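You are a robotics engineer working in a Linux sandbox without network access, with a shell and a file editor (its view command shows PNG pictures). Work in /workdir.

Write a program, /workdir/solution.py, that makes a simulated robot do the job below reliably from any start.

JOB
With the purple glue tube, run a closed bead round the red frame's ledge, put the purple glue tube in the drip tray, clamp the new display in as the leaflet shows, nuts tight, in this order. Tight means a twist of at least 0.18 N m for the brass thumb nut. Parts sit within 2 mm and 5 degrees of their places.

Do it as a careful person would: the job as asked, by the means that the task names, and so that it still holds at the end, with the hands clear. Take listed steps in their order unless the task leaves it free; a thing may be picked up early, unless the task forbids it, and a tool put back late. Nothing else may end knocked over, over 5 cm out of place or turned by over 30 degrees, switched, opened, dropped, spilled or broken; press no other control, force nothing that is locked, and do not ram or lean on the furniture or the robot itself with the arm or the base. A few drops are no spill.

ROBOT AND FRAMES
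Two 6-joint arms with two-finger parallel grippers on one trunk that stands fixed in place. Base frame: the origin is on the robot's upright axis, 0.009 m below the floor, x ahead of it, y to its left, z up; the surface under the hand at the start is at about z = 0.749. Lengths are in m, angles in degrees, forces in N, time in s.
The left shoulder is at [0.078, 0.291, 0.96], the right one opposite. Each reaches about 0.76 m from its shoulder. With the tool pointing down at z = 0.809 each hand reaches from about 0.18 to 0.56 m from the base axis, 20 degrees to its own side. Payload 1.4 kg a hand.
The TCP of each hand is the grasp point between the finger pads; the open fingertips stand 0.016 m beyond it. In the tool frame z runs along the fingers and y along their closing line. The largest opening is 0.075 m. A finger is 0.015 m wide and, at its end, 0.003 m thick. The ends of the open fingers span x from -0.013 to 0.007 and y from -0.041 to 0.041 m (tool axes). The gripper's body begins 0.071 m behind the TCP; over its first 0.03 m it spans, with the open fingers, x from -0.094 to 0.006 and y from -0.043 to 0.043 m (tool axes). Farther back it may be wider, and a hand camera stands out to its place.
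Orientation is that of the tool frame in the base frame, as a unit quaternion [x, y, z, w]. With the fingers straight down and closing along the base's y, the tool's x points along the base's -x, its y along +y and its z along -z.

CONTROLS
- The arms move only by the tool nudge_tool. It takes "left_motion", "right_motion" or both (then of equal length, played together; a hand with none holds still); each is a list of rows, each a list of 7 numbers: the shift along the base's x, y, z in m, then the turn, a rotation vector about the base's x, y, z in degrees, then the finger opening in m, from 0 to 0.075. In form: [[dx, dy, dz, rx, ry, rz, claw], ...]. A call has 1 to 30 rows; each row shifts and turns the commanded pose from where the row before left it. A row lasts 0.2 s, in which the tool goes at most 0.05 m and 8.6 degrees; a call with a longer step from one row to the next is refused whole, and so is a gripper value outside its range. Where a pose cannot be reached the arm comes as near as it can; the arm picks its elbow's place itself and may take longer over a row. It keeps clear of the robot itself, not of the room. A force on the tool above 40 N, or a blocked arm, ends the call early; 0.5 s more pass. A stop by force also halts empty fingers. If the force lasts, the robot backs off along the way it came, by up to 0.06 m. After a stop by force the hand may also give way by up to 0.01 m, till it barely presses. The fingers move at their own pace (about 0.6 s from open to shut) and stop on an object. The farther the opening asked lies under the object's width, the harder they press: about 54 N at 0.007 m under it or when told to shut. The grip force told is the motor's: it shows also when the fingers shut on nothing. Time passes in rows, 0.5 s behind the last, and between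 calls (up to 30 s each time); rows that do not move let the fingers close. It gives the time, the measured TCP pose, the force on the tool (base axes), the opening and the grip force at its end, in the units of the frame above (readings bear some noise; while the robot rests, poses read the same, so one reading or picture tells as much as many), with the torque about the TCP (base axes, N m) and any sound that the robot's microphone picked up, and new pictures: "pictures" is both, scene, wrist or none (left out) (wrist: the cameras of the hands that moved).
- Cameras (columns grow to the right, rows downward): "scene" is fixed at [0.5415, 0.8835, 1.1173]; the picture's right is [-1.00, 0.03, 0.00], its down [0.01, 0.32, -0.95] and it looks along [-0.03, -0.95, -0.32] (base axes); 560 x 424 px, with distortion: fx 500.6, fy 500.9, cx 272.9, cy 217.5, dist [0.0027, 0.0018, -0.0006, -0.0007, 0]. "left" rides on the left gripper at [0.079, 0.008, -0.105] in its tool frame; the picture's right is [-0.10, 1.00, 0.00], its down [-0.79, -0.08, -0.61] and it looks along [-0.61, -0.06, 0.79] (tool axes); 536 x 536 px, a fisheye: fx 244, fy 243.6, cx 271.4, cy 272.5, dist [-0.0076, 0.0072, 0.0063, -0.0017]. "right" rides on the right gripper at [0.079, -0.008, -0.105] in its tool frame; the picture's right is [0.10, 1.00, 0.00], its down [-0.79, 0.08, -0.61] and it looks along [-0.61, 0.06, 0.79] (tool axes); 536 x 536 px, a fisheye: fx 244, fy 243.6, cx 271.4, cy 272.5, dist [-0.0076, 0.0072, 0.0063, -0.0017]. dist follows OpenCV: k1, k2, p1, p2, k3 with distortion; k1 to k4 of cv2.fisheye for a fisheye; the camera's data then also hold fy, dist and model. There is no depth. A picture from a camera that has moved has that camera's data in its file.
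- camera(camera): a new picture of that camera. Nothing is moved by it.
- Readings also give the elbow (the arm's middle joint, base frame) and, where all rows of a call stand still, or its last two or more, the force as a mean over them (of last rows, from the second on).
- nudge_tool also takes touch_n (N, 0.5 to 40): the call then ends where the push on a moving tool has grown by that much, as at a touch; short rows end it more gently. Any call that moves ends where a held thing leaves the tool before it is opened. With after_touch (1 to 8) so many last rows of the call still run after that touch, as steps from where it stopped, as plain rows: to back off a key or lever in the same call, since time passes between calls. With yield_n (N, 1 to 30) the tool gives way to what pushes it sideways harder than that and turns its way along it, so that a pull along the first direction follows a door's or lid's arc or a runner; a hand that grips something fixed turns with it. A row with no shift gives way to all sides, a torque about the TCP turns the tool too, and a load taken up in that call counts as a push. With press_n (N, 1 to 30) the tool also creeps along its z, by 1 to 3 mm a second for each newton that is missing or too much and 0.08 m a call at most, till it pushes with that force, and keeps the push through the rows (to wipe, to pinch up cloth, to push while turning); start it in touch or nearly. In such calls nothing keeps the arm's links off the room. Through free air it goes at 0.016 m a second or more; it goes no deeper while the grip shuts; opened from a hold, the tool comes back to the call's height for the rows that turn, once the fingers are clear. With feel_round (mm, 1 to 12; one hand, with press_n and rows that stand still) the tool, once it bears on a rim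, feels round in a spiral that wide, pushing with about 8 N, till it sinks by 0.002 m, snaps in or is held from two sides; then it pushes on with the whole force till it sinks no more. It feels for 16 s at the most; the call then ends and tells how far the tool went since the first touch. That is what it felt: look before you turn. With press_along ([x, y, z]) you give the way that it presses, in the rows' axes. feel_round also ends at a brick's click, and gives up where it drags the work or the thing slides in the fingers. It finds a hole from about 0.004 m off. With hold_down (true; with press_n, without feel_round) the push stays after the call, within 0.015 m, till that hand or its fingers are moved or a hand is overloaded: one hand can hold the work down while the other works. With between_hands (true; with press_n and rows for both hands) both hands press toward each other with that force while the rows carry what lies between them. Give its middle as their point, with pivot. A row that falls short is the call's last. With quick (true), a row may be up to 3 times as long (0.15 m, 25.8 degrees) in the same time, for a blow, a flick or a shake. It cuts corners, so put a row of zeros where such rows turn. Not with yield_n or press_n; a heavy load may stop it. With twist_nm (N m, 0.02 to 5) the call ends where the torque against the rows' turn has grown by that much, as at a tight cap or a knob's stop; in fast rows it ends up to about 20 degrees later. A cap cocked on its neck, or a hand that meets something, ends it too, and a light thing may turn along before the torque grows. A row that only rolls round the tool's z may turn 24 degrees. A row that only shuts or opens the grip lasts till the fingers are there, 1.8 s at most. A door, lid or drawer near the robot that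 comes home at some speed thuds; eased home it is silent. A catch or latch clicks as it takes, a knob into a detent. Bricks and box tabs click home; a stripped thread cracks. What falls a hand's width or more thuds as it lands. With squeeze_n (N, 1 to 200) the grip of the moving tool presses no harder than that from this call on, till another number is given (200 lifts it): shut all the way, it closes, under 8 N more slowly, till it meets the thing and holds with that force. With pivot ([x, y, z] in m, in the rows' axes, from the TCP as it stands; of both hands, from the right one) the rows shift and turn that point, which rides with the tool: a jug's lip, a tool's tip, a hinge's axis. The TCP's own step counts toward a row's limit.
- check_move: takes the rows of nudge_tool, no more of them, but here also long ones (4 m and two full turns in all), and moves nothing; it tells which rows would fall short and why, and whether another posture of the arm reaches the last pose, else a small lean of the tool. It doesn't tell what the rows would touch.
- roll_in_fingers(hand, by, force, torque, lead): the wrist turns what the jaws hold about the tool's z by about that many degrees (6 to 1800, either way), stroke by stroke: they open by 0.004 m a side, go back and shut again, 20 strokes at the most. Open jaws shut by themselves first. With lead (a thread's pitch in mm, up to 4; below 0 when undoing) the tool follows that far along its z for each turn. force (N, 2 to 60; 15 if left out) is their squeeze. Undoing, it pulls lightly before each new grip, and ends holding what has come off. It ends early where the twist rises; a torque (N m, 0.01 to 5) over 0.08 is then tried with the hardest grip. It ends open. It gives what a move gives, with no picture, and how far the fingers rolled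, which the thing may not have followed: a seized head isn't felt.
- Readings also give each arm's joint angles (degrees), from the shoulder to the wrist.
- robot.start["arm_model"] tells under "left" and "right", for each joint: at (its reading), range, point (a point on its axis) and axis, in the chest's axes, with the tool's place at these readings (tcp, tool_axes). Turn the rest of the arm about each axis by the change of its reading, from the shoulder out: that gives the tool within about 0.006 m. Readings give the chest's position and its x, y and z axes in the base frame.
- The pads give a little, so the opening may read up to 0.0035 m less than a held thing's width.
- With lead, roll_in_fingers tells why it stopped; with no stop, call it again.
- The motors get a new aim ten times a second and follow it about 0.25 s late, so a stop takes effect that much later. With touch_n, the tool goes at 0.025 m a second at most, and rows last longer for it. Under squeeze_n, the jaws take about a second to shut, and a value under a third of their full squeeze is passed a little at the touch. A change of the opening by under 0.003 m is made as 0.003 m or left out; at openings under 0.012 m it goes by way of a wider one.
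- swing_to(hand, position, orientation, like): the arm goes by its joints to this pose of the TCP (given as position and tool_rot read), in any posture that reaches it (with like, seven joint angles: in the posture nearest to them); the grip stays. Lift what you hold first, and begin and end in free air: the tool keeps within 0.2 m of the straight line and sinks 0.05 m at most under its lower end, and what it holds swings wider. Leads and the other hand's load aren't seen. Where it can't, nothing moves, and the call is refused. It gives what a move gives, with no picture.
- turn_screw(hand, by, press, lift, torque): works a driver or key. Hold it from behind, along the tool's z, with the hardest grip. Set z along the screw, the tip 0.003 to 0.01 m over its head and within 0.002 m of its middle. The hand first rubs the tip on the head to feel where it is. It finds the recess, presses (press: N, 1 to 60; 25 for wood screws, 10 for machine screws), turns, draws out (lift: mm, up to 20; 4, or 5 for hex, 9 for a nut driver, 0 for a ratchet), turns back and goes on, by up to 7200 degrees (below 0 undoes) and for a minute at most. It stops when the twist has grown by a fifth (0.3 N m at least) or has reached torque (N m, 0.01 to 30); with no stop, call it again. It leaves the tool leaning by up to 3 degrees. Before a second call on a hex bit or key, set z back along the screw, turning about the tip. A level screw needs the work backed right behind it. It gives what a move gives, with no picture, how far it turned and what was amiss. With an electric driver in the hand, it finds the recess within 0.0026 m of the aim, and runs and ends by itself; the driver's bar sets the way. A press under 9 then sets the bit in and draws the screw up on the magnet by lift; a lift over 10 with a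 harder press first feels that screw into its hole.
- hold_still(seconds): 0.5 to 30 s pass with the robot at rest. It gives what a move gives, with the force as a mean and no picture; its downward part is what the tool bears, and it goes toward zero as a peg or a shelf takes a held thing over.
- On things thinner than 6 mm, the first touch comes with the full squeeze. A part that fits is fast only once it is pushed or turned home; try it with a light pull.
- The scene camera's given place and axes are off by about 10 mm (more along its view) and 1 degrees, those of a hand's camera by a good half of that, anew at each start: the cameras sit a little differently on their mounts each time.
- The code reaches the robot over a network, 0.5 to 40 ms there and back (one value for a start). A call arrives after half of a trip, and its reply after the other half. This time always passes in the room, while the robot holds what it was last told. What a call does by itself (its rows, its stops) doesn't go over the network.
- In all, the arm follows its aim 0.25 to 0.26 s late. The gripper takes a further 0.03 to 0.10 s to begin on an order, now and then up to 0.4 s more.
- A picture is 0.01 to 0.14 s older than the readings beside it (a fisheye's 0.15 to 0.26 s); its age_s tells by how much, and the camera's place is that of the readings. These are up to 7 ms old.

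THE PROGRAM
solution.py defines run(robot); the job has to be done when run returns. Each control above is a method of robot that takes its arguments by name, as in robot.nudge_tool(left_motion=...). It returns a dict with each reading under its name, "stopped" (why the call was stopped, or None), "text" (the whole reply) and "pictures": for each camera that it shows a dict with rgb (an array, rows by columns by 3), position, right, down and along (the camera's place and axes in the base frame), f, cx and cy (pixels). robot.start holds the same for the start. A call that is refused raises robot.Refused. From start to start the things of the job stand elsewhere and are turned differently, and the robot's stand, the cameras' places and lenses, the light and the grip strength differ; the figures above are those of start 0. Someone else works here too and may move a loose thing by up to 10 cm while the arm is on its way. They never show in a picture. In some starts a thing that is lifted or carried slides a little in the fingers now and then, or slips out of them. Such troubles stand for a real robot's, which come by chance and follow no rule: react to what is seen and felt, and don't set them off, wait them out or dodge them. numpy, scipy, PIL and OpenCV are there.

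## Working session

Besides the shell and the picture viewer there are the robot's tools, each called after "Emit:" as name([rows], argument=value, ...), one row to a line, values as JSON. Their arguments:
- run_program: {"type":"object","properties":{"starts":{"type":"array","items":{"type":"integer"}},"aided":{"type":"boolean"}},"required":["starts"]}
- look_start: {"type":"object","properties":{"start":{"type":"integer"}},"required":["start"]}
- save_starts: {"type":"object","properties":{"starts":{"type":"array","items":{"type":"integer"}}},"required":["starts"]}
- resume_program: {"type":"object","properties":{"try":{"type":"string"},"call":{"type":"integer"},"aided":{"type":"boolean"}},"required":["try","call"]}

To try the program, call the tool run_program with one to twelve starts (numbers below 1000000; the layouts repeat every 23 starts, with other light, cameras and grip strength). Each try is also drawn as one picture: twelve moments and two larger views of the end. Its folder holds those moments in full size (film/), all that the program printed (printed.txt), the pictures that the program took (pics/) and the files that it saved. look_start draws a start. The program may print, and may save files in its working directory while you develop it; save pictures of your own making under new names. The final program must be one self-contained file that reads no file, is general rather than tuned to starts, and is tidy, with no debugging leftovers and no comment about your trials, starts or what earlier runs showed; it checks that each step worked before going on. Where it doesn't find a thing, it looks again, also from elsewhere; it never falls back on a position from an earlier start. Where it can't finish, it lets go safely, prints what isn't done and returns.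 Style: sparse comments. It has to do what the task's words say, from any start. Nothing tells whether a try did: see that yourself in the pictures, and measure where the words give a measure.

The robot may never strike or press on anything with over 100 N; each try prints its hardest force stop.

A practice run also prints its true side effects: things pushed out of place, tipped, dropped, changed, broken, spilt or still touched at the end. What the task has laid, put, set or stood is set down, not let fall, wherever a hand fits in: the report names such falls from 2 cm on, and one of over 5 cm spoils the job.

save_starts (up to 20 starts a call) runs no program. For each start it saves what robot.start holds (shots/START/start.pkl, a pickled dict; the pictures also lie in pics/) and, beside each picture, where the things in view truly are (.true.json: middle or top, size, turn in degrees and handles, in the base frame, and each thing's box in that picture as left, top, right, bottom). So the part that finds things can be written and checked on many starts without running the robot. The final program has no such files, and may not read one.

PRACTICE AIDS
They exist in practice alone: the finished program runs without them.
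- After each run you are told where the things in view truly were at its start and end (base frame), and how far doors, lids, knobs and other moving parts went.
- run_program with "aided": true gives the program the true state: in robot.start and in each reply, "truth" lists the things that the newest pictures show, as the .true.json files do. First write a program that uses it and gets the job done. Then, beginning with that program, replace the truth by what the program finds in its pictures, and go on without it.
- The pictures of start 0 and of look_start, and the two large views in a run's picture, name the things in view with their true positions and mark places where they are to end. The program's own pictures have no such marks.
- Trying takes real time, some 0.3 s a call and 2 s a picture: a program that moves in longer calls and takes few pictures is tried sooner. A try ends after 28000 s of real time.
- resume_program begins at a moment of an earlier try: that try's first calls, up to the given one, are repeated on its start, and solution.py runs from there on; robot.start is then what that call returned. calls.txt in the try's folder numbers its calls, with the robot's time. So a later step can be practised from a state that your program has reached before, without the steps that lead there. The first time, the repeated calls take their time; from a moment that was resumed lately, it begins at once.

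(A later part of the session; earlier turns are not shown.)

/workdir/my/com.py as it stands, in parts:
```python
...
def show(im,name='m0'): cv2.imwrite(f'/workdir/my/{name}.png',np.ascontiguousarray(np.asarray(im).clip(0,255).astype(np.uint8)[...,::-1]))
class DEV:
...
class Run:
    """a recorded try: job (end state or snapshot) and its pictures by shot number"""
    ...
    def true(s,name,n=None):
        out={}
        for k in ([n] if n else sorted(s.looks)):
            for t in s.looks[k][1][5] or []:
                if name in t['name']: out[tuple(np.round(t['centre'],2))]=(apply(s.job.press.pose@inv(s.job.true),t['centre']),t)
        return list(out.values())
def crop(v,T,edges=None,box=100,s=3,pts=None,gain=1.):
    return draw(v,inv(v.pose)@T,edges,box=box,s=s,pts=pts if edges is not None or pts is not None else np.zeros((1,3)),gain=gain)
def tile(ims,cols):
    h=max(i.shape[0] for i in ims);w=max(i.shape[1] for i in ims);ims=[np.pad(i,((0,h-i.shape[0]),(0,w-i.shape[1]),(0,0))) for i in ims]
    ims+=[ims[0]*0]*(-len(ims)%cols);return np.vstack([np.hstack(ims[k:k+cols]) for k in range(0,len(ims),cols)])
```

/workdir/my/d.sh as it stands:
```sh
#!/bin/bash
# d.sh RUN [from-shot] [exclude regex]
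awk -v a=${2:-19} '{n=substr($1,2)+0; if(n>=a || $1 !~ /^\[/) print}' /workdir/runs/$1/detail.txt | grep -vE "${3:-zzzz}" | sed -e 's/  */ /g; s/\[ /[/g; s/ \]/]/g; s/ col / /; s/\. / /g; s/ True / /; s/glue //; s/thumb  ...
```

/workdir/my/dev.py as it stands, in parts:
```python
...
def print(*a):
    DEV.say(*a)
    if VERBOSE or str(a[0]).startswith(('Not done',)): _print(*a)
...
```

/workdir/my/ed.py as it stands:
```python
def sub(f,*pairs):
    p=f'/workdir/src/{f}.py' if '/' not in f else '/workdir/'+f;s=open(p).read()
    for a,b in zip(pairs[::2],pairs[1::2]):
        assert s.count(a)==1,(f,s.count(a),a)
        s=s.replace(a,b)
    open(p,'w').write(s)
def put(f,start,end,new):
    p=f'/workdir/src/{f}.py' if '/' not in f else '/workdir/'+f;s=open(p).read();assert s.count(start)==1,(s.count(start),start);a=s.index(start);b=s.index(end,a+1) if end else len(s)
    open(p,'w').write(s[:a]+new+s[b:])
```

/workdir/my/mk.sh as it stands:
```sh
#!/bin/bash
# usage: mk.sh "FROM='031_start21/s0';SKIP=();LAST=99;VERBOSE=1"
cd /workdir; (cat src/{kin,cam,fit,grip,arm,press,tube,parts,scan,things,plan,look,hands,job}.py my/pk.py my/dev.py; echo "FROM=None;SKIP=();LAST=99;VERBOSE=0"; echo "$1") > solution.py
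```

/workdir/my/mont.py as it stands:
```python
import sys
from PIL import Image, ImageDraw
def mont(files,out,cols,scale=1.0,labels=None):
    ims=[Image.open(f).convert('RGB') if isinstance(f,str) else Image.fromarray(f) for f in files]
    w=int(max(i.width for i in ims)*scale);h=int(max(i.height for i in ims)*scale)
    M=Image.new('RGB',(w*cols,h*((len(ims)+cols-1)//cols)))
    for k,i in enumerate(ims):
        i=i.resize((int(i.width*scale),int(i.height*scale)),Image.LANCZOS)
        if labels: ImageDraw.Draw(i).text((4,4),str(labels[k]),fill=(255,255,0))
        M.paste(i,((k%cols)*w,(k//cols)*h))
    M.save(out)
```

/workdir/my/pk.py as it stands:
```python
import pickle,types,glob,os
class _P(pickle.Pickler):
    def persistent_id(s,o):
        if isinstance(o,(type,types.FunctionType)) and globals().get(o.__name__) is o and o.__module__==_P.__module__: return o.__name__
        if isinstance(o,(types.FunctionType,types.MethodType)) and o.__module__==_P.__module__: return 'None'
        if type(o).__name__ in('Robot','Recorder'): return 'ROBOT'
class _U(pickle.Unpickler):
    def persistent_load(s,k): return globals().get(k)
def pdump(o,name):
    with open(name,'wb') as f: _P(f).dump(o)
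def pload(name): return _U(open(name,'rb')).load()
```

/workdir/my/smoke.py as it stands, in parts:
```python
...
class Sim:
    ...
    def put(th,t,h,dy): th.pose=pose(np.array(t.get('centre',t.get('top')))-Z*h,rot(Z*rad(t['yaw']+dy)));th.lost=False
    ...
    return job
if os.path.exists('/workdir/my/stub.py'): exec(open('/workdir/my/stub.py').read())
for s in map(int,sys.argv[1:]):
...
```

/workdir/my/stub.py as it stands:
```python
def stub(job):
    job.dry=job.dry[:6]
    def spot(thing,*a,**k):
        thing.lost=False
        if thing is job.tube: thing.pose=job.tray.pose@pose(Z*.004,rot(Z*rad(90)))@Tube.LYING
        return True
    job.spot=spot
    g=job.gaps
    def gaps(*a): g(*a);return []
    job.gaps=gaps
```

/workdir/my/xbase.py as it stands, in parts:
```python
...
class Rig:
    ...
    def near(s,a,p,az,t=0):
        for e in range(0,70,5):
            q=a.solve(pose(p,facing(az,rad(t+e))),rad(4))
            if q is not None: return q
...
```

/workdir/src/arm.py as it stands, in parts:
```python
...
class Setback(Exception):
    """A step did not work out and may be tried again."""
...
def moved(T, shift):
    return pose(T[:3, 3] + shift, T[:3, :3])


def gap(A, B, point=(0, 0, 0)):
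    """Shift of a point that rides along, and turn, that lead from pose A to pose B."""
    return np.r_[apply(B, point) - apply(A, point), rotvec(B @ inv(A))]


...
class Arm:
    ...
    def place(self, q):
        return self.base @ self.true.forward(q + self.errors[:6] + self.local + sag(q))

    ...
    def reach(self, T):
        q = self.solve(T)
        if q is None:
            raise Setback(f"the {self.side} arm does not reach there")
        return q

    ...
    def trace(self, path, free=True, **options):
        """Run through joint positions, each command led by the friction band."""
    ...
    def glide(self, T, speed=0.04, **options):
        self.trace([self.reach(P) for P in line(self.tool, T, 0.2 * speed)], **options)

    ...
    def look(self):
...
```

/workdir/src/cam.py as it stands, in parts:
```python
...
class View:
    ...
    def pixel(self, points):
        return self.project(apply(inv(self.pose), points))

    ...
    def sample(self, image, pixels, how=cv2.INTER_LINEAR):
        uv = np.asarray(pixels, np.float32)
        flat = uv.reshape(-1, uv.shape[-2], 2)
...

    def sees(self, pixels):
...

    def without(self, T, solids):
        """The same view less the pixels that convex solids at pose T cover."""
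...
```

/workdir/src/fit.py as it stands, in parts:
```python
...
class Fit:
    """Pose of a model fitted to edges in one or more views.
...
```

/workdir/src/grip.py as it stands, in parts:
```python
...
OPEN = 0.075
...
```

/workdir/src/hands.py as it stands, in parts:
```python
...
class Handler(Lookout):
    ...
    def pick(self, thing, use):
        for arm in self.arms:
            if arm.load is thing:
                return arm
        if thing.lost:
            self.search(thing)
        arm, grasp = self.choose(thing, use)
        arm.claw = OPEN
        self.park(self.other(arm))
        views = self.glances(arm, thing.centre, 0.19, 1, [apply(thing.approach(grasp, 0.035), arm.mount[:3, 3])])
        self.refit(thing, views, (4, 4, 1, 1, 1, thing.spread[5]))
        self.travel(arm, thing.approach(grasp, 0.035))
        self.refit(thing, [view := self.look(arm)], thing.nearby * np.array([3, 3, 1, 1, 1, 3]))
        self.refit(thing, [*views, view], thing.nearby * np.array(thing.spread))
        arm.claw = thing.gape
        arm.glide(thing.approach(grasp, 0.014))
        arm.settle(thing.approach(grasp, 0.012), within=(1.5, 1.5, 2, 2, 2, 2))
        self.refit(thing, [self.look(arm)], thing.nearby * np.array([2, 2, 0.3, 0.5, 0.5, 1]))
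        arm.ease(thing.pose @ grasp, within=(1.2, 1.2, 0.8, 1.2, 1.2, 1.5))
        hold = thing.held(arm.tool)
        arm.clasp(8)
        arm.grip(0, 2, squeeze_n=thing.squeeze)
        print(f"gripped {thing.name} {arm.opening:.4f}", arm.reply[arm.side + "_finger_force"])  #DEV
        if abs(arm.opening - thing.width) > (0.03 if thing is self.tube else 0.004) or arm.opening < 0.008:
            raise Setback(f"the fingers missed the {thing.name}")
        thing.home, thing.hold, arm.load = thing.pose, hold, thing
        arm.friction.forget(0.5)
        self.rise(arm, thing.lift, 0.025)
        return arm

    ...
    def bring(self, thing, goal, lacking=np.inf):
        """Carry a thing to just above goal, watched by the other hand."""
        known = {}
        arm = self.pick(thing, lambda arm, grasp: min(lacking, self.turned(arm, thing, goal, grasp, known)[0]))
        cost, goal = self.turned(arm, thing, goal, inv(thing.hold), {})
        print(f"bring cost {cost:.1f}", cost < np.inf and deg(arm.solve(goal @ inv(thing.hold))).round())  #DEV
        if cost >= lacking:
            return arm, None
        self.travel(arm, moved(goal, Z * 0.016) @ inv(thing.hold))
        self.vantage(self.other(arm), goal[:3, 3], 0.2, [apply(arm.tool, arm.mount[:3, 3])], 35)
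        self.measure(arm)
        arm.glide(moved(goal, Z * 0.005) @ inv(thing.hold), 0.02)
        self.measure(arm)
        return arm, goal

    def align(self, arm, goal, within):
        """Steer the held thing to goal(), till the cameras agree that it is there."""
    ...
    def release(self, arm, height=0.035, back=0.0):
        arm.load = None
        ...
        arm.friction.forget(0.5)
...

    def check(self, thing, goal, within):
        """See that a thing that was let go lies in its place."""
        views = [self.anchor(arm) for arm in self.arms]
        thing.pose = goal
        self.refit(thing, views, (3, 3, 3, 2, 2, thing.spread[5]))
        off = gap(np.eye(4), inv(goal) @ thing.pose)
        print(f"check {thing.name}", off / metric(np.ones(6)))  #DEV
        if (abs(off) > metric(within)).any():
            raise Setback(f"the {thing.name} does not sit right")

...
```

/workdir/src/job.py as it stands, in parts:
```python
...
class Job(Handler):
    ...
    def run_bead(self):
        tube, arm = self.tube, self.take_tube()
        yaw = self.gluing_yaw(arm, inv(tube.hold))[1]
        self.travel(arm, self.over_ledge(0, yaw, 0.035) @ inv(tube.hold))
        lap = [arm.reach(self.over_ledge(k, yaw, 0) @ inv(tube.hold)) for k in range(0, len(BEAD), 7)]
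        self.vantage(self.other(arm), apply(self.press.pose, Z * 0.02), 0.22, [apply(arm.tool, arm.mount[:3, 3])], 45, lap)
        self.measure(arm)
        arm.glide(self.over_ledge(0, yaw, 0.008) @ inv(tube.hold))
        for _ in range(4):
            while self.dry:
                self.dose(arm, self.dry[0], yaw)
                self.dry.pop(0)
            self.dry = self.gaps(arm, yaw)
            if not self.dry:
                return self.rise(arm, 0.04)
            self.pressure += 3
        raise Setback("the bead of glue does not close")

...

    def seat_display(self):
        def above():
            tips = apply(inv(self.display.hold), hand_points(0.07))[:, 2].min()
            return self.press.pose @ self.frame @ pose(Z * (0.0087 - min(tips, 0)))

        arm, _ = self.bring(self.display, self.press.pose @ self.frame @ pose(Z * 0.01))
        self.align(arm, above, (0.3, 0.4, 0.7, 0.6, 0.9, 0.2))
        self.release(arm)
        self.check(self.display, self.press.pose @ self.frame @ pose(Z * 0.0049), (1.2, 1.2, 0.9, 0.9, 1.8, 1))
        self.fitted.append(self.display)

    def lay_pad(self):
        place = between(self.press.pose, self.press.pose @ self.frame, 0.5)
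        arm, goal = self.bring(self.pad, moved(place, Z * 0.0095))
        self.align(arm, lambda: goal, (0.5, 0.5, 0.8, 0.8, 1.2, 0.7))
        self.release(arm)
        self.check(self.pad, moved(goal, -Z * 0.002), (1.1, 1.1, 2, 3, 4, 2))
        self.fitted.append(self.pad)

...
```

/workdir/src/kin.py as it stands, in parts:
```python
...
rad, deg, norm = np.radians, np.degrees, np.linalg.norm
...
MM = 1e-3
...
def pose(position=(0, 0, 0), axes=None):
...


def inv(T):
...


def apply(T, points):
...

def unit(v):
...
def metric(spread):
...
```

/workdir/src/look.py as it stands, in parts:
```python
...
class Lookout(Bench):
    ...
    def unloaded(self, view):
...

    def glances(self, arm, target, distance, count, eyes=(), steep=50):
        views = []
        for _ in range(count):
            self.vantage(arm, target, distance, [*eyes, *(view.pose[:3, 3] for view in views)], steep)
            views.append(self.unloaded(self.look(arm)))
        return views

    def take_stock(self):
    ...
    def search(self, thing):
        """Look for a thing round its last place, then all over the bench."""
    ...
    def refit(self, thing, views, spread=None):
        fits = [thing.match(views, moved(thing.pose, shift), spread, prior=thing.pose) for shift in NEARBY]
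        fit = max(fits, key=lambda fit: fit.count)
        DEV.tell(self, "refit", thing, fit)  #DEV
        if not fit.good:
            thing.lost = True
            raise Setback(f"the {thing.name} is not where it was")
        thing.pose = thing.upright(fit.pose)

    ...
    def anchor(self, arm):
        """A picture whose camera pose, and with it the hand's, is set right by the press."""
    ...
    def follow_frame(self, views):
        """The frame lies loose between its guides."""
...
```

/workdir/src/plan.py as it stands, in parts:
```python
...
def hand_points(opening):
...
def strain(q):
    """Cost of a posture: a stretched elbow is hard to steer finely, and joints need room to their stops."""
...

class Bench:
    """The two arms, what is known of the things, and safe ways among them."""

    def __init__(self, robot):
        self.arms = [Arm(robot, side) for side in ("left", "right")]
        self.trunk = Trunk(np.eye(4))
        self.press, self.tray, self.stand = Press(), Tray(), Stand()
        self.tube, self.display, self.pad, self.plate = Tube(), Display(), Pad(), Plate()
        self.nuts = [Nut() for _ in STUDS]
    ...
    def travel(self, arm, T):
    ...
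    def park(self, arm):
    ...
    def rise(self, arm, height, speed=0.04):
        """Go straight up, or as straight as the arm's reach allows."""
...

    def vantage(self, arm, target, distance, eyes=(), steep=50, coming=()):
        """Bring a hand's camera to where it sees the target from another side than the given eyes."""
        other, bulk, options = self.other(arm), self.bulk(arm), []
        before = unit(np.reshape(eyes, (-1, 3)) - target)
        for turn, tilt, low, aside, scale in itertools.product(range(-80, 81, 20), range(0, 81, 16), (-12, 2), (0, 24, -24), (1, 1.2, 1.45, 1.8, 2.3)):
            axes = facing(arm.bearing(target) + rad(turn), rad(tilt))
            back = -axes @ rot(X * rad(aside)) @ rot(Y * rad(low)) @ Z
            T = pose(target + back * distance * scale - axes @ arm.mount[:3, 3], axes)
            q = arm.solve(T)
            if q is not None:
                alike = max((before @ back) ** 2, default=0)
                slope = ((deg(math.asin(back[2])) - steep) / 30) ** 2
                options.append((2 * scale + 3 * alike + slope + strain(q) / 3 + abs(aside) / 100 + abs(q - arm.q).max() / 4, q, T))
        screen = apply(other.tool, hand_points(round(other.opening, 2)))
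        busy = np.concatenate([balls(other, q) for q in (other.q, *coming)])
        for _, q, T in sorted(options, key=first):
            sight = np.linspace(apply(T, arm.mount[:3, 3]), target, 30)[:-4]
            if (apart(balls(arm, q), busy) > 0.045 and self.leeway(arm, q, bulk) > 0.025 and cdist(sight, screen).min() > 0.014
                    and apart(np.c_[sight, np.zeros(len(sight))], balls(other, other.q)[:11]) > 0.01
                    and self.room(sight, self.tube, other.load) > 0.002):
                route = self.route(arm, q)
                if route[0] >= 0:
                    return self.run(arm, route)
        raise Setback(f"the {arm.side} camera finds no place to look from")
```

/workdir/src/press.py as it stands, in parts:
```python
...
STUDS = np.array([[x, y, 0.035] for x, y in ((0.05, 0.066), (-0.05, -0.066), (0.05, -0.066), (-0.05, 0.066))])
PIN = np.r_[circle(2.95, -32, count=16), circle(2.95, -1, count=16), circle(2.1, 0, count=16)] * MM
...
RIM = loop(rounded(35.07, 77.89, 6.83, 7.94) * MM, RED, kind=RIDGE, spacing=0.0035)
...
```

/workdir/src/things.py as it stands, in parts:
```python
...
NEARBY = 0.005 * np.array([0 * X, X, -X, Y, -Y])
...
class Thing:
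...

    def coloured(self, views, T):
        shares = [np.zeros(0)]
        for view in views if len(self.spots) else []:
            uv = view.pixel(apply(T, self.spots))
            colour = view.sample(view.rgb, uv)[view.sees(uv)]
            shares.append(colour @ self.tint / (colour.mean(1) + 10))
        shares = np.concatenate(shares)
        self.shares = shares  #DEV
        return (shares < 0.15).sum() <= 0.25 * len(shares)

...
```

```bash
cd /workdir/my && python3 - <<'E'
from ed import *
sub('plan','''    def vantage(self, arm, target, distance, eyes=(), steep=50, coming=()):
        """Bring a hand's camera to where it sees the target from another side than the given eyes."""
        other, bulk, options = self.other(arm), self.bulk(arm), []
        before = unit(np.reshape(eyes, (-1, 3)) - target)
''','''    def vantage(self, arm, target, distance, dislike, coming=()):
        """Bring a hand's camera to where it has a clear view of the target, from the side least disliked."""
        other, bulk, options = self.other(arm), self.bulk(arm), []
''','''                alike = max((before @ back) ** 2, default=0)
                slope = ((deg(math.asin(back[2])) - steep) / 30) ** 2
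                options.append((2 * scale + 3 * alike + slope + strain(q) / 3''','''                options.append((2 * scale + dislike(back) + strain(q) / 3''',
'''class Bench:''','''def afresh(target, eyes, steep):
    """Rates lines of sight: unlike those from the given eyes, and about so steep."""
    before = unit(np.reshape(eyes, (-1, 3)) - target)
    return lambda back: 3 * max((before @ back) ** 2, default=0) + ((deg(math.asin(back[2])) - steep) / 30) ** 2


class Bench:''')
sub('look','''            self.vantage(arm, target, distance, [*eyes, *(view.pose[:3, 3] for view in views)], steep)
            views.append(self.unloaded(self.look(arm)))
        return views
''','''            self.vantage(arm, target, distance, afresh(target, [*eyes, *(view.pose[:3, 3] for view in views)], 50))
            views.append(self.unloaded(self.look(arm)))
        return views

    def watch(self, arm, target, distance, steep, coming=()):
        """Have the other hand's camera look on."""
        self.vantage(self.other(arm), target, distance, afresh(target, apply(arm.tool, arm.mount[:3, 3]), steep), coming)
''','def glances(self, arm, target, distance, count, eyes=(), steep=50):','def glances(self, arm, target, distance, count, eyes=()):',
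'''        if not fit.good:
            raise Setback(f"the {thing.name} cannot be made out in the hand")''','''        if fit.support < 0.65 * thing.sure or fit.count < 15:
            raise Setback(f"the {thing.name} cannot be made out in the hand")''')
sub('hands','self.vantage(self.other(arm), goal[:3, 3], 0.2, [apply(arm.tool, arm.mount[:3, 3])], 35)','self.watch(arm, goal[:3, 3], 0.2, 35)',
'thing.home, thing.hold, arm.load = thing.pose, hold, thing','thing.home, thing.hold, thing.hand, arm.load = thing.pose, hold, arm, thing')
sub('job','self.vantage(self.other(arm), apply(self.press.pose, Z * 0.02), 0.22, [apply(arm.tool, arm.mount[:3, 3])], 45, lap)','self.watch(arm, apply(self.press.pose, Z * 0.02), 0.22, 45, lap)')
put('job','    def seat_display(self):','    def lay_pad','''    def in_frame(self, height):
        return self.press.pose @ self.frame @ pose(Z * height)

    def seat_display(self):
        display = self.display
        if display.lost:
            self.search(display)
        if any(arm.load for arm in self.arms) or not display.near(self.in_frame(0.005), (5, 5, 4, 4, 6, 3)):
            self.fitted = []
            arm, _ = self.bring(display, self.in_frame(0.01))
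            tips = apply(inv(display.hold), hand_points(0.07))[:, 2].min()
            self.align(arm, lambda: self.in_frame(0.009 - min(tips, 0)), (0.45, 0.5, 0.8, 0.6, 1, 0.3))
            self.release(arm)
        self.fitted, arm = [display], display.hand
        self.park(self.other(arm))
        for _ in range(4):
            hidden = self.hidden_rim(arm)
            if len(hidden) < 4:
                return
            self.rub(arm, -self.press.pose[:3, :3] @ unit(hidden["out"].mean(0)))
        raise Setback("the display does not lie flush in the frame")

    def hidden_rim(self, arm):
        """Where the display rides up on the frame, it hides the red rim from a camera across from it."""
        views, amounts, across = [], [], []
        for side in unit(np.array([[0.42, 0.15, 1], [-0.48, 0.05, 1]])) @ self.press.pose[:3, :3].T:
            self.vantage(arm, apply(self.press.pose, Z * 0.013), 0.14, lambda back: 20 * norm(back - side) ** 2)
            views.append(self.anchor(arm).without(self.press.pose, STUDS[:, None] + PIN))
        self.follow_frame(views)
        self.display.pose = self.in_frame(0.005)
        self.refit(self.display, views, (4, 4, 1, 0.3, 0.3, 2))
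        points = apply(self.in_frame(0), RIM["at"] + np.multiply.outer(np.arange(-3.5, 3.6, 0.25), RIM["out"]) * MM)
        for view in views:
            colour = view.sample(view.rgb, view.pixel(points))
            amounts.append(np.maximum(colour[..., 0] - 1.25 * colour[..., 1:].max(2), 0).sum(0))
            sight = RIM["at"] - apply(inv(self.press.pose), view.pose[:3, 3])
            slope = (sight * RIM["out"]).sum(1) / -sight[:, 2]
            across.append(view.sees(view.pixel(points)).all(0) & (slope > 0.2) & (slope < 0.9))
        amounts, across = np.array(amounts), np.array(across)
        hidden = across & (amounts < 0.12 * np.percentile(amounts[across], 80))
        print("rim", across.any(0).sum(), np.percentile(amounts[across], [0, 3, 10, 50, 80]), np.flatnonzero(hidden.any(0)), apply(inv(self.press.pose), [v.pose[:3, 3] for v in views]).ravel() / MM)  #DEV
        return RIM[hidden.any(0)]

    def rub(self, arm, way):
        """Slide the display a little with the fingertips."""
        touch = self.in_frame(0.01) @ inv(self.display.hold)
        arm.claw = 0
        self.travel(arm, moved(touch, Z * 0.012))
        self.anchor(arm)
        arm.glide(moved(touch, -Z * 0.006), 0.02, free=False)
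        arm.trace([arm.reach(moved(touch, 0.005 * way - Z * 0.006))], free=False, rest=3)
        self.rise(arm, 0.03)
        arm.claw = OPEN

''')
sub('things','''    def coloured(self, views, T):''','''    def near(self, T, within):
        return (abs(gap(np.eye(4), inv(T) @ self.pose)) < metric(within)).all()

    def coloured(self, views, T):''')
sub('hands','''        off = gap(np.eye(4), inv(goal) @ thing.pose)
        print(f"check {thing.name}", off / metric(np.ones(6)))  #DEV
        if (abs(off) > metric(within)).any():''','''        print(f"check {thing.name}", gap(np.eye(4), inv(goal) @ thing.pose) / metric(np.ones(6)))  #DEV
        if not thing.near(goal, within):''')
sub('my/stub.py','    job.gaps=gaps','''    job.gaps=gaps
    h=job.hidden_rim;n=[0]
    def hid(a):
        h(a);n[0]+=1;return RIM[:8*(n[0]==1)]
    job.hidden_rim=hid''')
E
(python3 smoke.py 21 & python3 smoke.py 17; wait); ./mk.sh "SKIP=(1,2);LAST=99;DEV.tries=2"
```

```text
17 149 174 262 313 379 440 597 655 823 883 1050 1114 1285 1347 cpu 20
21 132 163 260 314 381 450 623 689 857 914 1086 1154 1323 1383 cpu 23
```

Emit:
run_program(starts=[21,16,3], aided=true)

```text
start 21: the program ran to its end; ended at 1207 s after 774 calls; force stops 0; side effects: none; picture: runs/039_start21/film.png
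truly, at the start (base frame, m): purple glue tube middle [0.571, -0.009, 0.827], turned -19.0 degrees; red frame middle [0.411, 0.048, 0.754], turned -179.0 degrees; drip top [0.555, 0.175, 0.742], turned -73.0 degrees; new display middle [0.298, 0.295, 0.752], turned 179.0 degrees; rubber press pad middle [0.403, 0.293, 0.755], turned -91.0 degrees; clear press plate middle [0.541, -0.16, 0.768], turned 13.0 degrees; brass thumb nut middle [0.346, -0.326, 0.745], turned 74.0 degrees; brass thumb nut middle [0.286, -0.042, 0.745], turned 67.0 degrees; brass thumb nut middle [0.272, -0.234, 0.745], turned 43.0 degrees; brass thumb nut middle [0.314, 0.129, 0.745], turned 165.0 degrees; clamp rest middle [0.443, -0.187, 0.745], turned -93.0 degrees; display rest middle [0.348, 0.294, 0.745], turned -91.0 degrees; drip tray middle [0.555, 0.175, 0.747], turned -73.0 degrees; glue stand middle [0.571, -0.009, 0.769], turned -109.0 degrees; teal mister middle [0.448, -0.417, 0.793], turned -89.0 degrees; blue swab tube middle [0.548, -0.4, 0.779], turned -89.0 degrees
truly, at the end (base frame, m): purple glue tube middle [0.571, -0.009, 0.827], turned -19.0 degrees; red frame middle [0.411, 0.048, 0.754], turned -179.0 degrees; drip top [0.555, 0.175, 0.742], turned -73.0 degrees; new display middle [0.411, 0.048, 0.756], turned -179.0 degrees; rubber press pad middle [0.411, 0.047, 0.761], turned 91.0 degrees; clear press plate middle [0.41, 0.047, 0.783], turned 91.0 degrees; brass thumb nut middle [0.346, -0.326, 0.745], turned 74.0 degrees; brass thumb nut middle [0.362, -0.019, 0.781], turned -166.0 degrees; brass thumb nut middle [0.462, -0.018, 0.786], turned 89.0 degrees; brass thumb nut middle [0.46, 0.114, 0.781], turned 95.0 degrees; glue stand middle [0.571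, -0.009, 0.769], turned -109.0 degrees; drip tray middle [0.555, 0.175, 0.747], turned -73.0 degrees; clamp rest middle [0.443, -0.187, 0.745], turned -93.0 degrees; leaflet middle [0.775, 0.076, 0.871], turned -97.0 degrees; display rest middle [0.348, 0.294, 0.745], turned -91.0 degrees; blue swab tube middle [0.548, -0.4, 0.779], turned -89.0 degrees
Not done: thumb nut 3 onto its stud
0:92.1 3:189.0 4:277.6 5:390.5 6:500.1 7:685.8 8:781.6 9:984.5 10:1206.8 pics 129 cpu 45

start 16: the program ran to its end; ended at 1362 s after 823 calls; force stops 0; side effects: none; picture: runs/039_start16/film.png
truly, at the start (base frame, m): purple glue tube middle [0.556, -0.089, 0.828], turned -22.0 degrees; red frame middle [0.392, 0.015, 0.754], turned 175.0 degrees; drip top [0.592, 0.101, 0.743], turned -109.0 degrees; new display middle [0.347, 0.254, 0.752], turned -176.0 degrees; rubber press pad middle [0.452, 0.261, 0.756], turned -86.0 degrees; clear press plate middle [0.397, -0.209, 0.769], turned -99.0 degrees; brass thumb nut middle [0.308, -0.059, 0.749], turned -27.0 degrees; brass thumb nut middle [0.338, -0.347, 0.746], turned 145.0 degrees; brass thumb nut middle [0.586, -0.194, 0.746], turned 139.0 degrees; brass thumb nut middle [0.278, -0.181, 0.752], turned 30.0 degrees; clamp rest middle [0.343, -0.201, 0.745], turned -99.0 degrees; display rest middle [0.397, 0.258, 0.745], turned -86.0 degrees; glue stand middle [0.556, -0.089, 0.77], turned -112.0 degrees; teal mister middle [0.378, -0.451, 0.793], turned -95.0 degrees; blue swab tube middle [0.479, -0.445, 0.78], turned -95.0 degrees; drip tray middle [0.592, 0.101, 0.748], turned -109.0 degrees
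truly, at the end (base frame, m): purple glue tube middle [0.558, -0.088, 0.828], turned -28.0 degrees; red frame middle [0.392, 0.015, 0.754], turned 175.0 degrees; drip top [0.592, 0.101, 0.743], turned -109.0 degrees; new display middle [0.393, 0.015, 0.757], turned 175.0 degrees; rubber press pad middle [0.392, 0.014, 0.762], turned -96.0 degrees; clear press plate middle [0.393, 0.016, 0.783], turned -95.0 degrees; brass thumb nut middle [0.448, 0.076, 0.782], turned -155.0 degrees; brass thumb nut middle [0.352, -0.354, 0.752], turned 63.0 degrees; brass thumb nut middle [0.435, -0.055, 0.781], turned 121.0 degrees; brass thumb nut middle [0.336, -0.046, 0.782], turned 140.0 degrees; teal mister middle [0.378, -0.451, 0.793], turned -95.0 degrees; blue swab tube middle [0.479, -0.445, 0.78], turned -95.0 degrees; yellow lens brush middle [0.361, -0.53, 0.791], turned -95.0 degrees; clamp rest middle [0.343, -0.201, 0.745], turned -99.0 degrees; red dust blower middle [0.471, -0.53, 0.798], turned -95.0 degrees; cleaning caddy middle [0.251, -0.519, 0.756], turned -95.0 degrees
Not done: thumb nut 4 onto its stud
0:88.6 3:215.6 4:339.5 5:453.2 6:549.0 7:734.8 8:816.4 9:983.8 10:1072.7 11:1284.7 12:1361.9 pics 132 cpu 46

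start 3: the program ran to its end; ended at 1596 s after 1002 calls; force stops 0; side effects: none; picture: runs/039_start3/film.png
truly, at the start (base frame, m): purple glue tube middle [0.665, 0.082, 0.837], turned -24.0 degrees; red frame middle [0.531, 0.088, 0.763], turned -177.0 degrees; drip top [0.713, 0.29, 0.752], turned -96.0 degrees; new display middle [0.428, 0.31, 0.761], turned -168.0 degrees; rubber press pad middle [0.531, 0.332, 0.765], turned -78.0 degrees; clear press plate middle [0.692, -0.13, 0.774], turned -16.0 degrees; brass thumb nut middle [0.407, 0.129, 0.755], turned -9.0 degrees; brass thumb nut middle [0.407, -0.213, 0.755], turned -142.0 degrees; brass thumb nut middle [0.426, -0.004, 0.755], turned 71.0 degrees; brass thumb nut middle [0.418, -0.307, 0.755], turned -141.0 degrees; cleaning caddy middle [0.465, -0.46, 0.765], turned -87.0 degrees; display rest middle [0.477, 0.321, 0.754], turned -78.0 degrees; yellow lens brush middle [0.575, -0.456, 0.8], turned -87.0 degrees; teal mister middle [0.582, -0.375, 0.802], turned -87.0 degrees; orange squeegee middle [0.588, -0.53, 0.779], turned -67.0 degrees; glue stand middle [0.665, 0.082, 0.779], turned -114.0 degrees
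truly, at the end (base frame, m): purple glue tube middle [0.665, 0.082, 0.837], turned -24.0 degrees; red frame middle [0.532, 0.087, 0.763], turned -177.0 degrees; drip top [0.713, 0.29, 0.752], turned -96.0 degrees; new display middle [0.532, 0.087, 0.766], turned -177.0 degrees; rubber press pad middle [0.532, 0.086, 0.771], turned -88.0 degrees; clear press plate middle [0.533, 0.087, 0.793], turned 93.0 degrees; brass thumb nut middle [0.578, 0.156, 0.79], turned 133.0 degrees; brass thumb nut middle [0.584, 0.024, 0.789], turned 127.0 degrees; brass thumb nut middle [0.484, 0.02, 0.792], turned -39.0 degrees; brass thumb nut middle [0.418, -0.307, 0.755], turned -141.0 degrees; glue stand middle [0.665, 0.082, 0.779], turned -114.0 degrees; clamp rest middle [0.557, -0.146, 0.754], turned -87.0 degrees; drip tray middle [0.713, 0.29, 0.757], turned -96.0 degrees; cleaning caddy middle [0.465, -0.46, 0.765], turned -87.0 degrees; display rest middle [0.477, 0.321, 0.754], turned -78.0 degrees; leaflet middle [0.897, 0.154, 0.88], turned -89.0 degrees
Not done: thumb nut 3 down to the plate
0:88.3 3:168.8 4:243.6 5:367.2 6:536.2 7:777.2 8:897.9 9:1061.3 10:1157.9 11:1595.6 pics 148 cpu 46
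```

```bash
cd /workdir && my/d.sh 039_start21 19 "anchor|refit|measure|frame |route|choose|bring" | cut -c1-130
```

```text
[21] gripped display 0.0668 25.4
[27] align [-0.8 0.5 -0.1 -0 -0.8 -1.]
[29] align [-0.8 0.2 -0.3 -0.4 -0.9 0.3]
[31] rim 83 [134.7 148.3 162.7 238.1 294.4] [] [59.2 25.7 134.2 -62.8 15.9 136.6]
[34] gripped pad 0.0540 12.5
[40] align [-0.9 0.9 -0.1 0 -0.3 0.2]
[42] align [-1.2 1.3 -0 0.1 -0.1 -0.]
[44] align [1 0.3 -0.1 0 -0.3 -0.3]
[46] check pad [-0.8 -0.2 0.3 0 1 -0.]
[46] == step 4 the pad onto the display 277.6 cpu 23
[49] gripped plate 0.0288 33.7
[55] align [-0.1 -0 1.4 0.1 -1 -0.2]
[57] align [0 -0.2 -0.4 0.2 -0.7 -0.2]
[63] check plate [1 1.4 0.2 0 -0.2 0.1]
[63] == step 5 the plate over the studs 390.5 cpu 26
[66] gripped nut 0.0250 10.5
[72] align [0.3 0.6 1.5 0.6 0.7 0.2]
[74] align [0.1 0 0.3 0.3 0.6 -0.2]
[76] nut at [1.1 -0.4 -3.4]
[78] check nut [0.3 -0.3 0.4 0 0 -0.]
[78] == step 6 nut 1 onto its stud 500.1 cpu 30
[78] strokes left 30 0.0
[79] gauge nut 35 0.50 d [0 -0 0.4 0 0 -0.] at [50 66 29.7 0 0 1.4] [104 105.] ERR [-0.1 0.9 0.7]
[80] gauge nut 45 0.64 d [-0 -0 -0 0 -0 0.] at [50 66 29.7 0 -0 1.4] [105 106.] ERR [-0.2 0.9 0.7]
[80] stroke 0 7
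[80] stroke 0 2
[80] stroke 0 4
[80] stroke 0 5
[80] stroke 0 4
[81] gauge nut 34 0.49 d [-0 0 -0.1 0 -0 0.] at [50 66 26.6 0 -0 1.4] [103 104.] ERR [-0.2 0.9 0.6]
[81] stroke 0 6
[81] stroke 0 9
[81] stroke 0 5
[81] stroke 0 3
[82] gauge nut 36 0.51 d [0 -0 -0.1 0 0 0.] at [50 66 24.1 0 0 1.4] [106 107.] ERR [-0.1 0.9 0.1]
[82] == step 7 nut 1 down to the plate 685.8 cpu 32
[85] gripped nut 0.0253 10.5
[91] align [-0.6 -0.2 -0.8 0.2 -0.2 0.]
[93] nut at [-0.2 -0.5 -4.2]
[95] check nut [-0.5 0.6 1 0 0 0.]
[95] == step 8 nut 2 onto its stud 781.6 cpu 35
[95] strokes right 30 0.0
[96] gauge nut 44 0.63 d [-0 -0.1 0.4 0 -0 0.] at [-50 -66.1 30.4 0 -0 1.4] [84 84.] ERR [0.1 0.1 1.4]
[97] gauge nut 44 0.63 d [-0 -0.1 -0 0 -0 0.] at [-50 -66.1 30.3 0 -0 1.4] [84 86.] ERR [0.1 0 1.3]
[97] stroke 1 5
[97] stroke 1 7
[97] stroke 1 6
[97] stroke 1 5
[97] stroke 1 5
[98] gauge nut 44 0.63 d [-0 -0.1 0.1 0 -0 0.] at [-50 -66.1 27.4 0 -0 1.4] [86 87.] ERR [0.1 0 1.4]
[98] stroke 1 5
[98] stroke 1 7
[98] stroke 1 6
[98] stroke 1 5
[98] stroke 1 3
[99] gauge nut 47 0.67 d [-0 -0.1 -0.1 0 -0 0.] at [-50 -66.1 24.2 0 -0 1.4] [84 85.] ERR [0.1 0 0.2]
[99] == step 9 nut 2 down to the plate 984.5 cpu 37
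[102] gripped nut 0.0253 10.5
[108] align [3.3 -5.5 -0.3 -6.1 -3.4 0.]
[110] align [-0.2 0.1 1 -0.3 -0 -0.3]
[112] nut at [0.4 -1.5 -6.4]
[114] check nut [1.8 -0.6 -0.9 0 0 0.]
[114] Setback: the nut does not sit right.
[117] gripped nut 0.0253 10.9
[123] align [-0.2 0.7 2 -0.1 0.3 0.1]
[125] align [-0.1 0.8 -0 -0.1 0.5 0.5]
[127] nut at [0.4 -0.9 -5.3]
[129] check nut [-1.6 0.3 -0.7 0 0 -0.]
[129] Setback: the nut does not sit right.
[129] == step 10 nut 3 onto its stud False 1206.8 cpu 45
[129] Not done: nut 3 onto its stud
```

```bash
cd /workdir && cat > my/s.sh <<'E'
#!/bin/bash
# compact story of a run: s.sh RUN [shot] [more exclude]
/workdir/my/d.sh $1 ${2:-19} "anchor|refit.*True|measure|frame |route|bring|align|${3:-zzzz}" | sed -E 's/gauge nut ([0-9]+ [0-9.]+)( False)?.* at \[[^ ]+ [^ ]+ ([^ ]+) .*ERR.* ([^ ]+)\]/gauge \1\2 z\3 e\4/' | awk '{if($2=="stroke"||$2=="gauge"){$1="";sub(/stroke [0-9]/,"|");printf "%s",$0;o=1}else{if(o)print "";o=0;print}}' | cut -c1-420
E
chmod +x my/s.sh; my/s.sh 039_start16 19 "choose|gripped"; my/s.sh 039_start3 19 "choose|gripped"
```

```text
[31] rim 109 [18.6 25.1 31.6 96.2 196.8] [33 34 42 43] [71.7 31.5 167.5 -68 16.7 133.5]
[34] rim 84 [22.9 33.2 40.9 97.9 202.] [49] [63.6 2.4 140.4 -63.7 11.6 136.]
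[37] Setback: the pad slipped out of the fingers.
[41] spot pad 355 0.67 d [0 0 0 0 0 0.] at [-0 -4.8 5.8 2.1 0.2 179.9] [70 71.] ERR [0.6 0.3 -2.2]
[52] check pad [0 -0 0.9 -0.2 -1.3 -0.4]
[52] == step 4 the pad onto the display 339.5 cpu 24
[71] check plate [0.8 1 0 -0.5 0.2 -0.1]
[71] == step 5 the plate over the studs 453.2 cpu 28
[82] nut at [0.1 0.5 -5.5]
[84] check nut [-0.4 0.2 0.1 0 0 -0.]
[84] == step 6 nut 1 onto its stud 549.0 cpu 31
[84] strokes left 30 0.0
 gauge 33 0.47 z27.5 e-2.5 gauge 57 0.59 z28.4 e-1.6 | 2 | 5 | 7 | 7 | 7 gauge 48 0.49 z25.4 e-1.6 | 9 | 7 | 6 | 6 gauge 51 0.53 z21.5 e-3.5
[88] == step 7 nut 1 down to the plate 734.8 cpu 33
[101] nut at [0.6 0.3 -4.7]
[103] check nut [-0 -0.1 0.9 0 0 0.]
[103] == step 8 nut 2 onto its stud 816.4 cpu 36
[103] strokes right 30 0.0
 gauge 48 0.69 z30.4 e0.4 gauge 74 0.78 z30.3 e0.3 | 5 | 8 | 7 | 7 | 6 gauge 63 0.66 z26.2 e-0.8 | 5 | 5 | 6 gauge 53 0.56 z23.9 e-1.1
[107] == step 9 nut 2 down to the plate 983.8 cpu 38
[118] nut at [0.3 0 -4.2]
[120] check nut [1.1 0.8 2.2 0 0 -0.]
[120] == step 10 nut 3 onto its stud 1072.7 cpu 42
[120] strokes right 30 0.0
 gauge 49 0.70 z30.7 e0.7 gauge 77 0.79 z30.2 e0.2 | 4 | 9 | 5 | 2 | 6 gauge 25 0.26 False z23.5 e-3.5 | 5 | 3 | 8 | 4 | 6 gauge 71 0.75 z23.8 e-0.2
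[124] == step 11 nut 3 down to the plate 1284.7 cpu 44
[127] Setback: the nut slipped out of the fingers.
[131] spot nut 163 0.45 d [0 0 0 0 0 0.] at [1.2 -370.6 -7.2 8.3 -24.4 6.1] [66 72.] ERR [6.1 -0.6 -2.9]
[132] refit nut 33 0.34 False d [2.1 0.9 0.9 -0.3 -0 -0.2] at [3.2 -369.5 -6.3 7.9 -24.4 6.1] [66 72.] ERR [8.1 0.5 -2.]
[132] Setback: the nut is not where it was.
[132] == step 12 nut 4 onto its stud False 1361.9 cpu 46
[132] Not done: nut 4 onto its stud
[29] rim 116 [49.7 72.9 102.4 213.2 285.6] [] [6.8 26.4 148.1 -68 11 129.7]
[42] check pad [-0.3 0 0.3 0.2 0.9 -0.1]
[42] == step 4 the pad onto the display 243.6 cpu 21
[61] check plate [0.2 0.2 0.4 -0.1 -0.2 0.1]
[61] == step 5 the plate over the studs 367.2 cpu 26
[74] nut at [2.5 -1.3 1.2]
[74] Setback: the nut missed its stud.
[90] nut at [-0.2 -0.4 -4.6]
[92] check nut [-0 -0.9 0.7 0 0 0.]
[92] == step 6 nut 1 onto its stud 536.2 cpu 31
[92] strokes left 21 20.0
 gauge 11 0.11 False z30 e-0. gauge 90 0.94 z29.6 e-0.4 | 6 | 4 | 5 | 6 | 5 gauge 86 0.90 z27.5 e-0.5
[95] strokes left 21 20.0
 gauge 68 0.71 z27.6 e0.6 gauge 86 0.90 z27.6 e0.6 | 6 | 7 | 5 | 7 | 7 gauge 79 0.82 z25.5 e0.5 | 6 | 4 | 6 | 7 gauge 87 0.91 z23.3 e-0.7
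[99] == step 7 nut 1 down to the plate 777.2 cpu 34
[118] nut at [-0.5 1.2 -5.]
[120] check nut [-0.1 0.2 0.5 0 0 0.]
[120] == step 8 nut 2 onto its stud 897.9 cpu 38
[120] strokes left 30 10.0
 gauge 64 0.66 z27 e-3. gauge 72 0.74 z28.6 e-1.4 | 6 | 7 | 4 | 3 | 10 gauge 36 0.37 False z23.5 e-3.5 | 4 | 3 gauge 38 0.40 False z22.7 e-3.3
[124] == step 9 nut 2 down to the plate 1061.3 cpu 40
[137] nut at [-0.3 0.9 -4.5]
[139] check nut [0.1 0.6 0.4 0 0 0.]
[139] == step 10 nut 3 onto its stud 1157.9 cpu 42
[139] strokes left 16 40.0
 gauge 55 0.57 z33.7 e3.7 gauge 59 0.61 z31.7 e1.7 | 5 | 6 | 6 | 6 | 7 gauge 63 0.66 z30.3 e1.3 | 8 | 6 | 7 | 9 | 7 gauge 61 0.64 z29.3 e2.3 | 8 | 8 | 9 | 5 | 4 gauge 66 0.69 z27.4 e1.4 | 4 | 8 | 7 | 8 | 6 gauge 66 0.69 z25.7 e1.7 | 10 | 4 | 19 | 13 | 12 gauge 58 0.60 z25 e2. | 7
[146] strokes left 16 40.0
 gauge 38 0.40 False z26.9 e3.9 gauge 44 0.46 z25.2 e2.2 | 4 | 8
[148] == step 11 nut 3 down to the plate False 1595.6 cpu 46
[148] Not done: nut 3 down to the plate
```

```bash
cd /workdir/my && cat > t65.py <<'E'
from com import *
ims=[]
for name,ns in (('039_start21',((80,0),(82,0),(113,2),(114,2))),('039_start16',((88,0),(123,2),(131,-1),(132,-1))),('039_start3',((93,0),(94,0),(123,1),(145,2)))):
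    r=Run(name)
    for n,k in ns:
        v=r.view(n)
        s=apply(r.job.press.pose,STUDS[k] if k>=0 else [0,-.37,0])
        c=min((c for c,t in r.true('nut',n)),key=lambda c:norm(c-s))
        T=pose(np.r_[(s if k>=0 else c)[:2],c[2]-.007])
        ims.append(crop(v,T,nut_edges,box=72,s=5))
show(tile(ims,4))
E
python3 t65.py
```

```text
(no output)
```

View /workdir/my/m0.png

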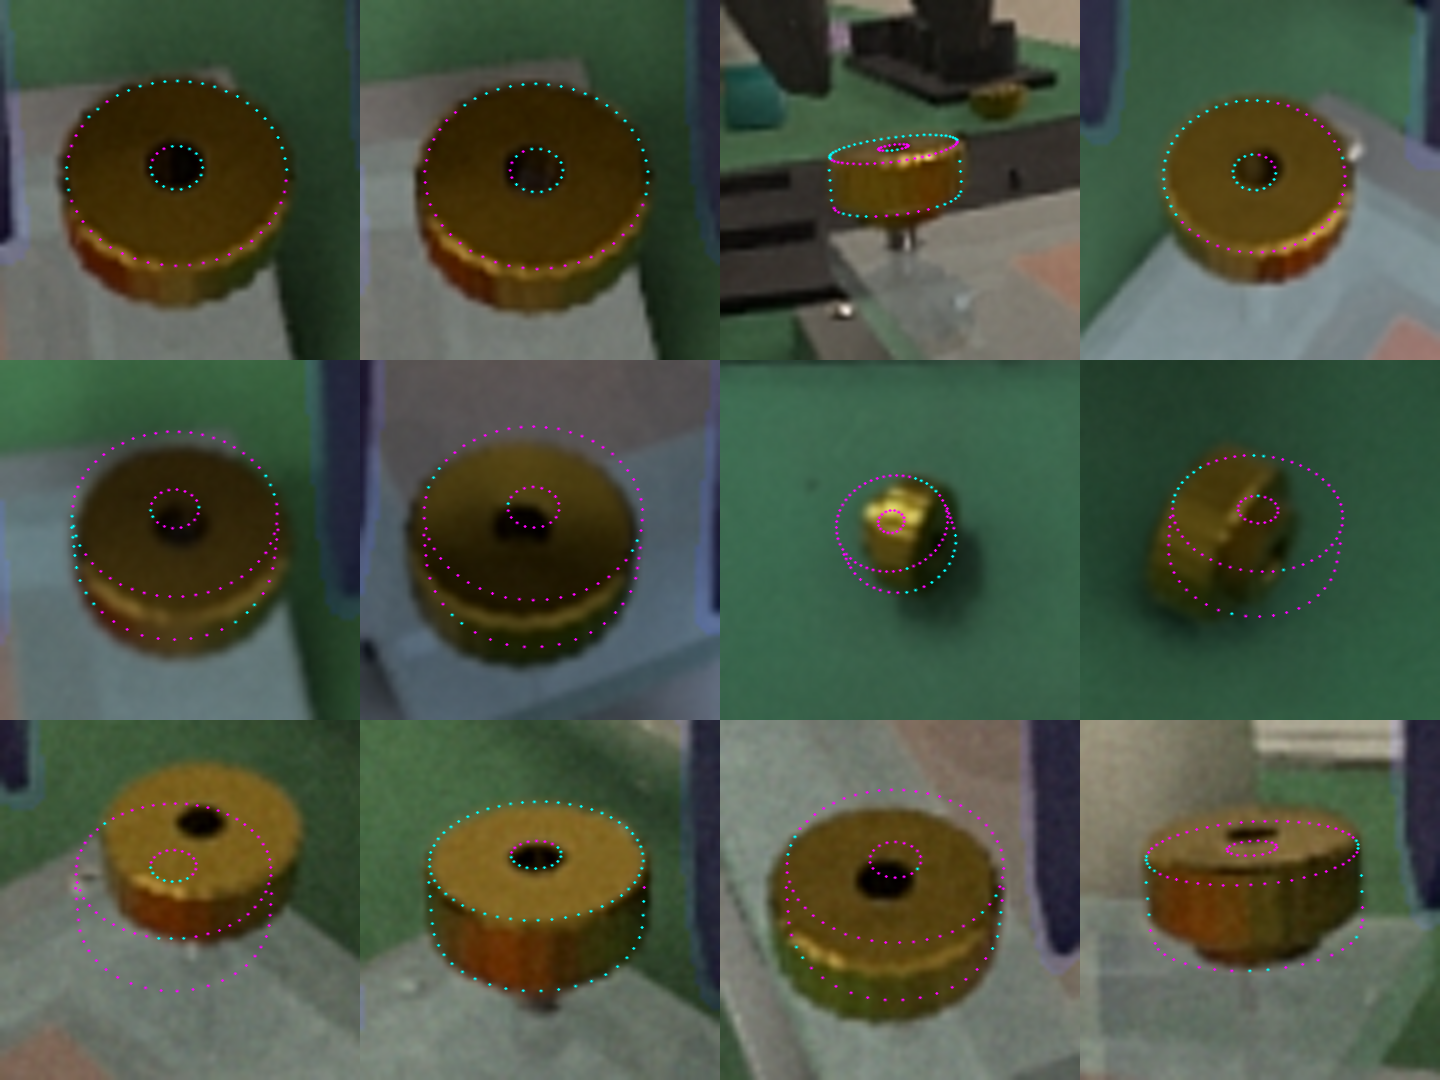

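```bash
cd /workdir && grep -E "^\[(88|12[1-4])\] (anchor|NO)" runs/039_start16/detail.txt;  grep -E "^\[(9[1-4]|12[1-4]|14[0-5])\] (anchor|NO)" runs/039_start3/detail.txt; grep -E "^\[(37|127)\]" runs/039_start16/detail.txt | cut -c1-150; cat > my/t66.py <<'E'
from com import *
r=Run('039_start16')
for a in r.job.arms:
  for i,l in enumerate(a.log):
    if isinstance(l[0],str) and l[4] in(37,127):
        for m in a.log[i+1:i+40]:
            if isinstance(m[0],str): break
            if m[1]==0: print(l[4],round(m[2]['clock'],1),len(m[0]),(inv(r.job.press.pose)@a.place(m[3]))[:3,3]*1000,m[2][a.side+'_opening'],m[2][a.side+'_finger_force'])
E
cd my; python3 t66.py
```

```text
[88] NO anchor left 369 0.50
[121] anchor right 375 0.58 [-0.7 -0.5  0.4]
[122] anchor right 377 0.58 [-0.5 -0.1 -1.8]
[123] NO anchor right 333 0.52
[124] anchor right 349 0.55 [-2.8  3.7 -1.4]
[91] anchor left 476 0.58 [-0.2  0.3 -0.5]
[92] anchor right 304 0.61 [ 0.1 -0.3  0. ]
[93] NO anchor left 144 0.23
[94] anchor left 436 0.69 [-4.6 -4.  -0.4]
[121] NO anchor left 351 0.55
[122] NO anchor left 248 0.41
[123] NO anchor left 267 0.45
[124] NO anchor left 252 0.43
[140] NO anchor left 258 0.26
[141] NO anchor left 263 0.25
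[142] NO anchor left 305 0.30
[143] NO anchor left 298 0.28
[144] NO anchor left 303 0.29
[145] NO anchor left 317 0.31
[37] refit rubber pad 133 1.00 True d [ 0.8  0.5  0.3 -0.  -0.1  0. ] at [  37.4  250.7    1.9   -0.2   -0.  -171.1] col [69. 72.] ERR [-0.9  0.4 -0.1
[37] gripped rubber pad 0.0548 8.3
[37] bring cost 1.0 [-48.  60. -29.  64.   6.  48.]
[37]    >> stopped in row 18 (left hand): the held thing left the tool; the commanded pose is now the measured one
[37] Setback: the rubber pad slipped out of the fingers.
[127] refit thumb nut 43 0.61 True d [ 0.5  0.2  0.1  0.  -0.1  0. ] at [ -19.2 -365.6  -10.     0.    -0.1    6.6] col [85. 87.] ERR [ 3.  -0.3  1. ]
[127] gripped thumb nut 0.0248 11.7
[127] bring cost 0.1 [ 59.  54. -25.  60.   1. -87.]
[127]    >> stopped in row 6 (right hand): the held thing left the tool; the commanded pose is now the measured one
[127] Setback: the thumb nut slipped out of the fingers.
37 247.0 3 [ 37.13 249.87  21.14] 0.0588 0.0
37 248.1 3 [ 37.52 249.9   21.27] 0.0548 8.2
37 249.2 3 [ 37.52 249.9   21.27] 0.0548 8.3
37 250.1 2 [ 37.52 249.9   21.27] 0.0548 8.3
37 252.6 10 [ 35.73 250.02  48.88] 0.0548 8.6
37 254.5 6 [ 35.22 249.9   94.34] 0.0548 7.8
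37 259.0 18 [ 0.63 -3.   97.84] 0.0403 0.1
127 1319.3 3 [ -18.73 -365.78    9.5 ] 0.0255 0.2
127 1320.4 3 [ -18.74 -365.76    9.5 ] 0.0248 11.3
127 1321.5 3 [ -18.74 -365.76    9.5 ] 0.0248 11.5
127 1322.4 2 [ -18.74 -365.76    9.5 ] 0.0248 11.7
127 1325.0 10 [ -23.24 -365.54   39.15] 0.0248 11.2
127 1326.8 6 [ -27.09 -365.55   90.76] 0.0107 0.1
```

```bash
cd /workdir/my && cat > t67.py <<'E'
from com import *
ims=[]
for name,snap,n in (('039_start16','s10',123),('039_start3','s8',122),('039_start3','s10',141)):
    r=Run(name,snap);j=r.job;v=r.view(n)
    fits=[Fit([v], j.marks, moved(j.press.pose, s), (5, 5, 5, 1, 1, 1), (6, 3, 2), j.press.pose) for s in NEARBY]
    print([(f.count,round(f.support,2)) for f in fits])
    f=max(fits,key=lambda f:f.count)
    ims.append(crop(v,f.pose,j.marks,box=330,s=2))
show(tile(ims,3))
E
python3 t67.py
```

```text
[(310, np.float64(0.49)), (321, np.float64(0.5)), (214, np.float64(0.34)), (198, np.float64(0.31)), (313, np.float64(0.49))]
[(290, np.float64(0.48)), (227, np.float64(0.38)), (198, np.float64(0.34)), (201, np.float64(0.33)), (277, np.float64(0.46))]
[(296, np.float64(0.28)), (480, np.float64(0.45)), (266, np.float64(0.25)), (264, np.float64(0.25)), (313, np.float64(0.3))]
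```

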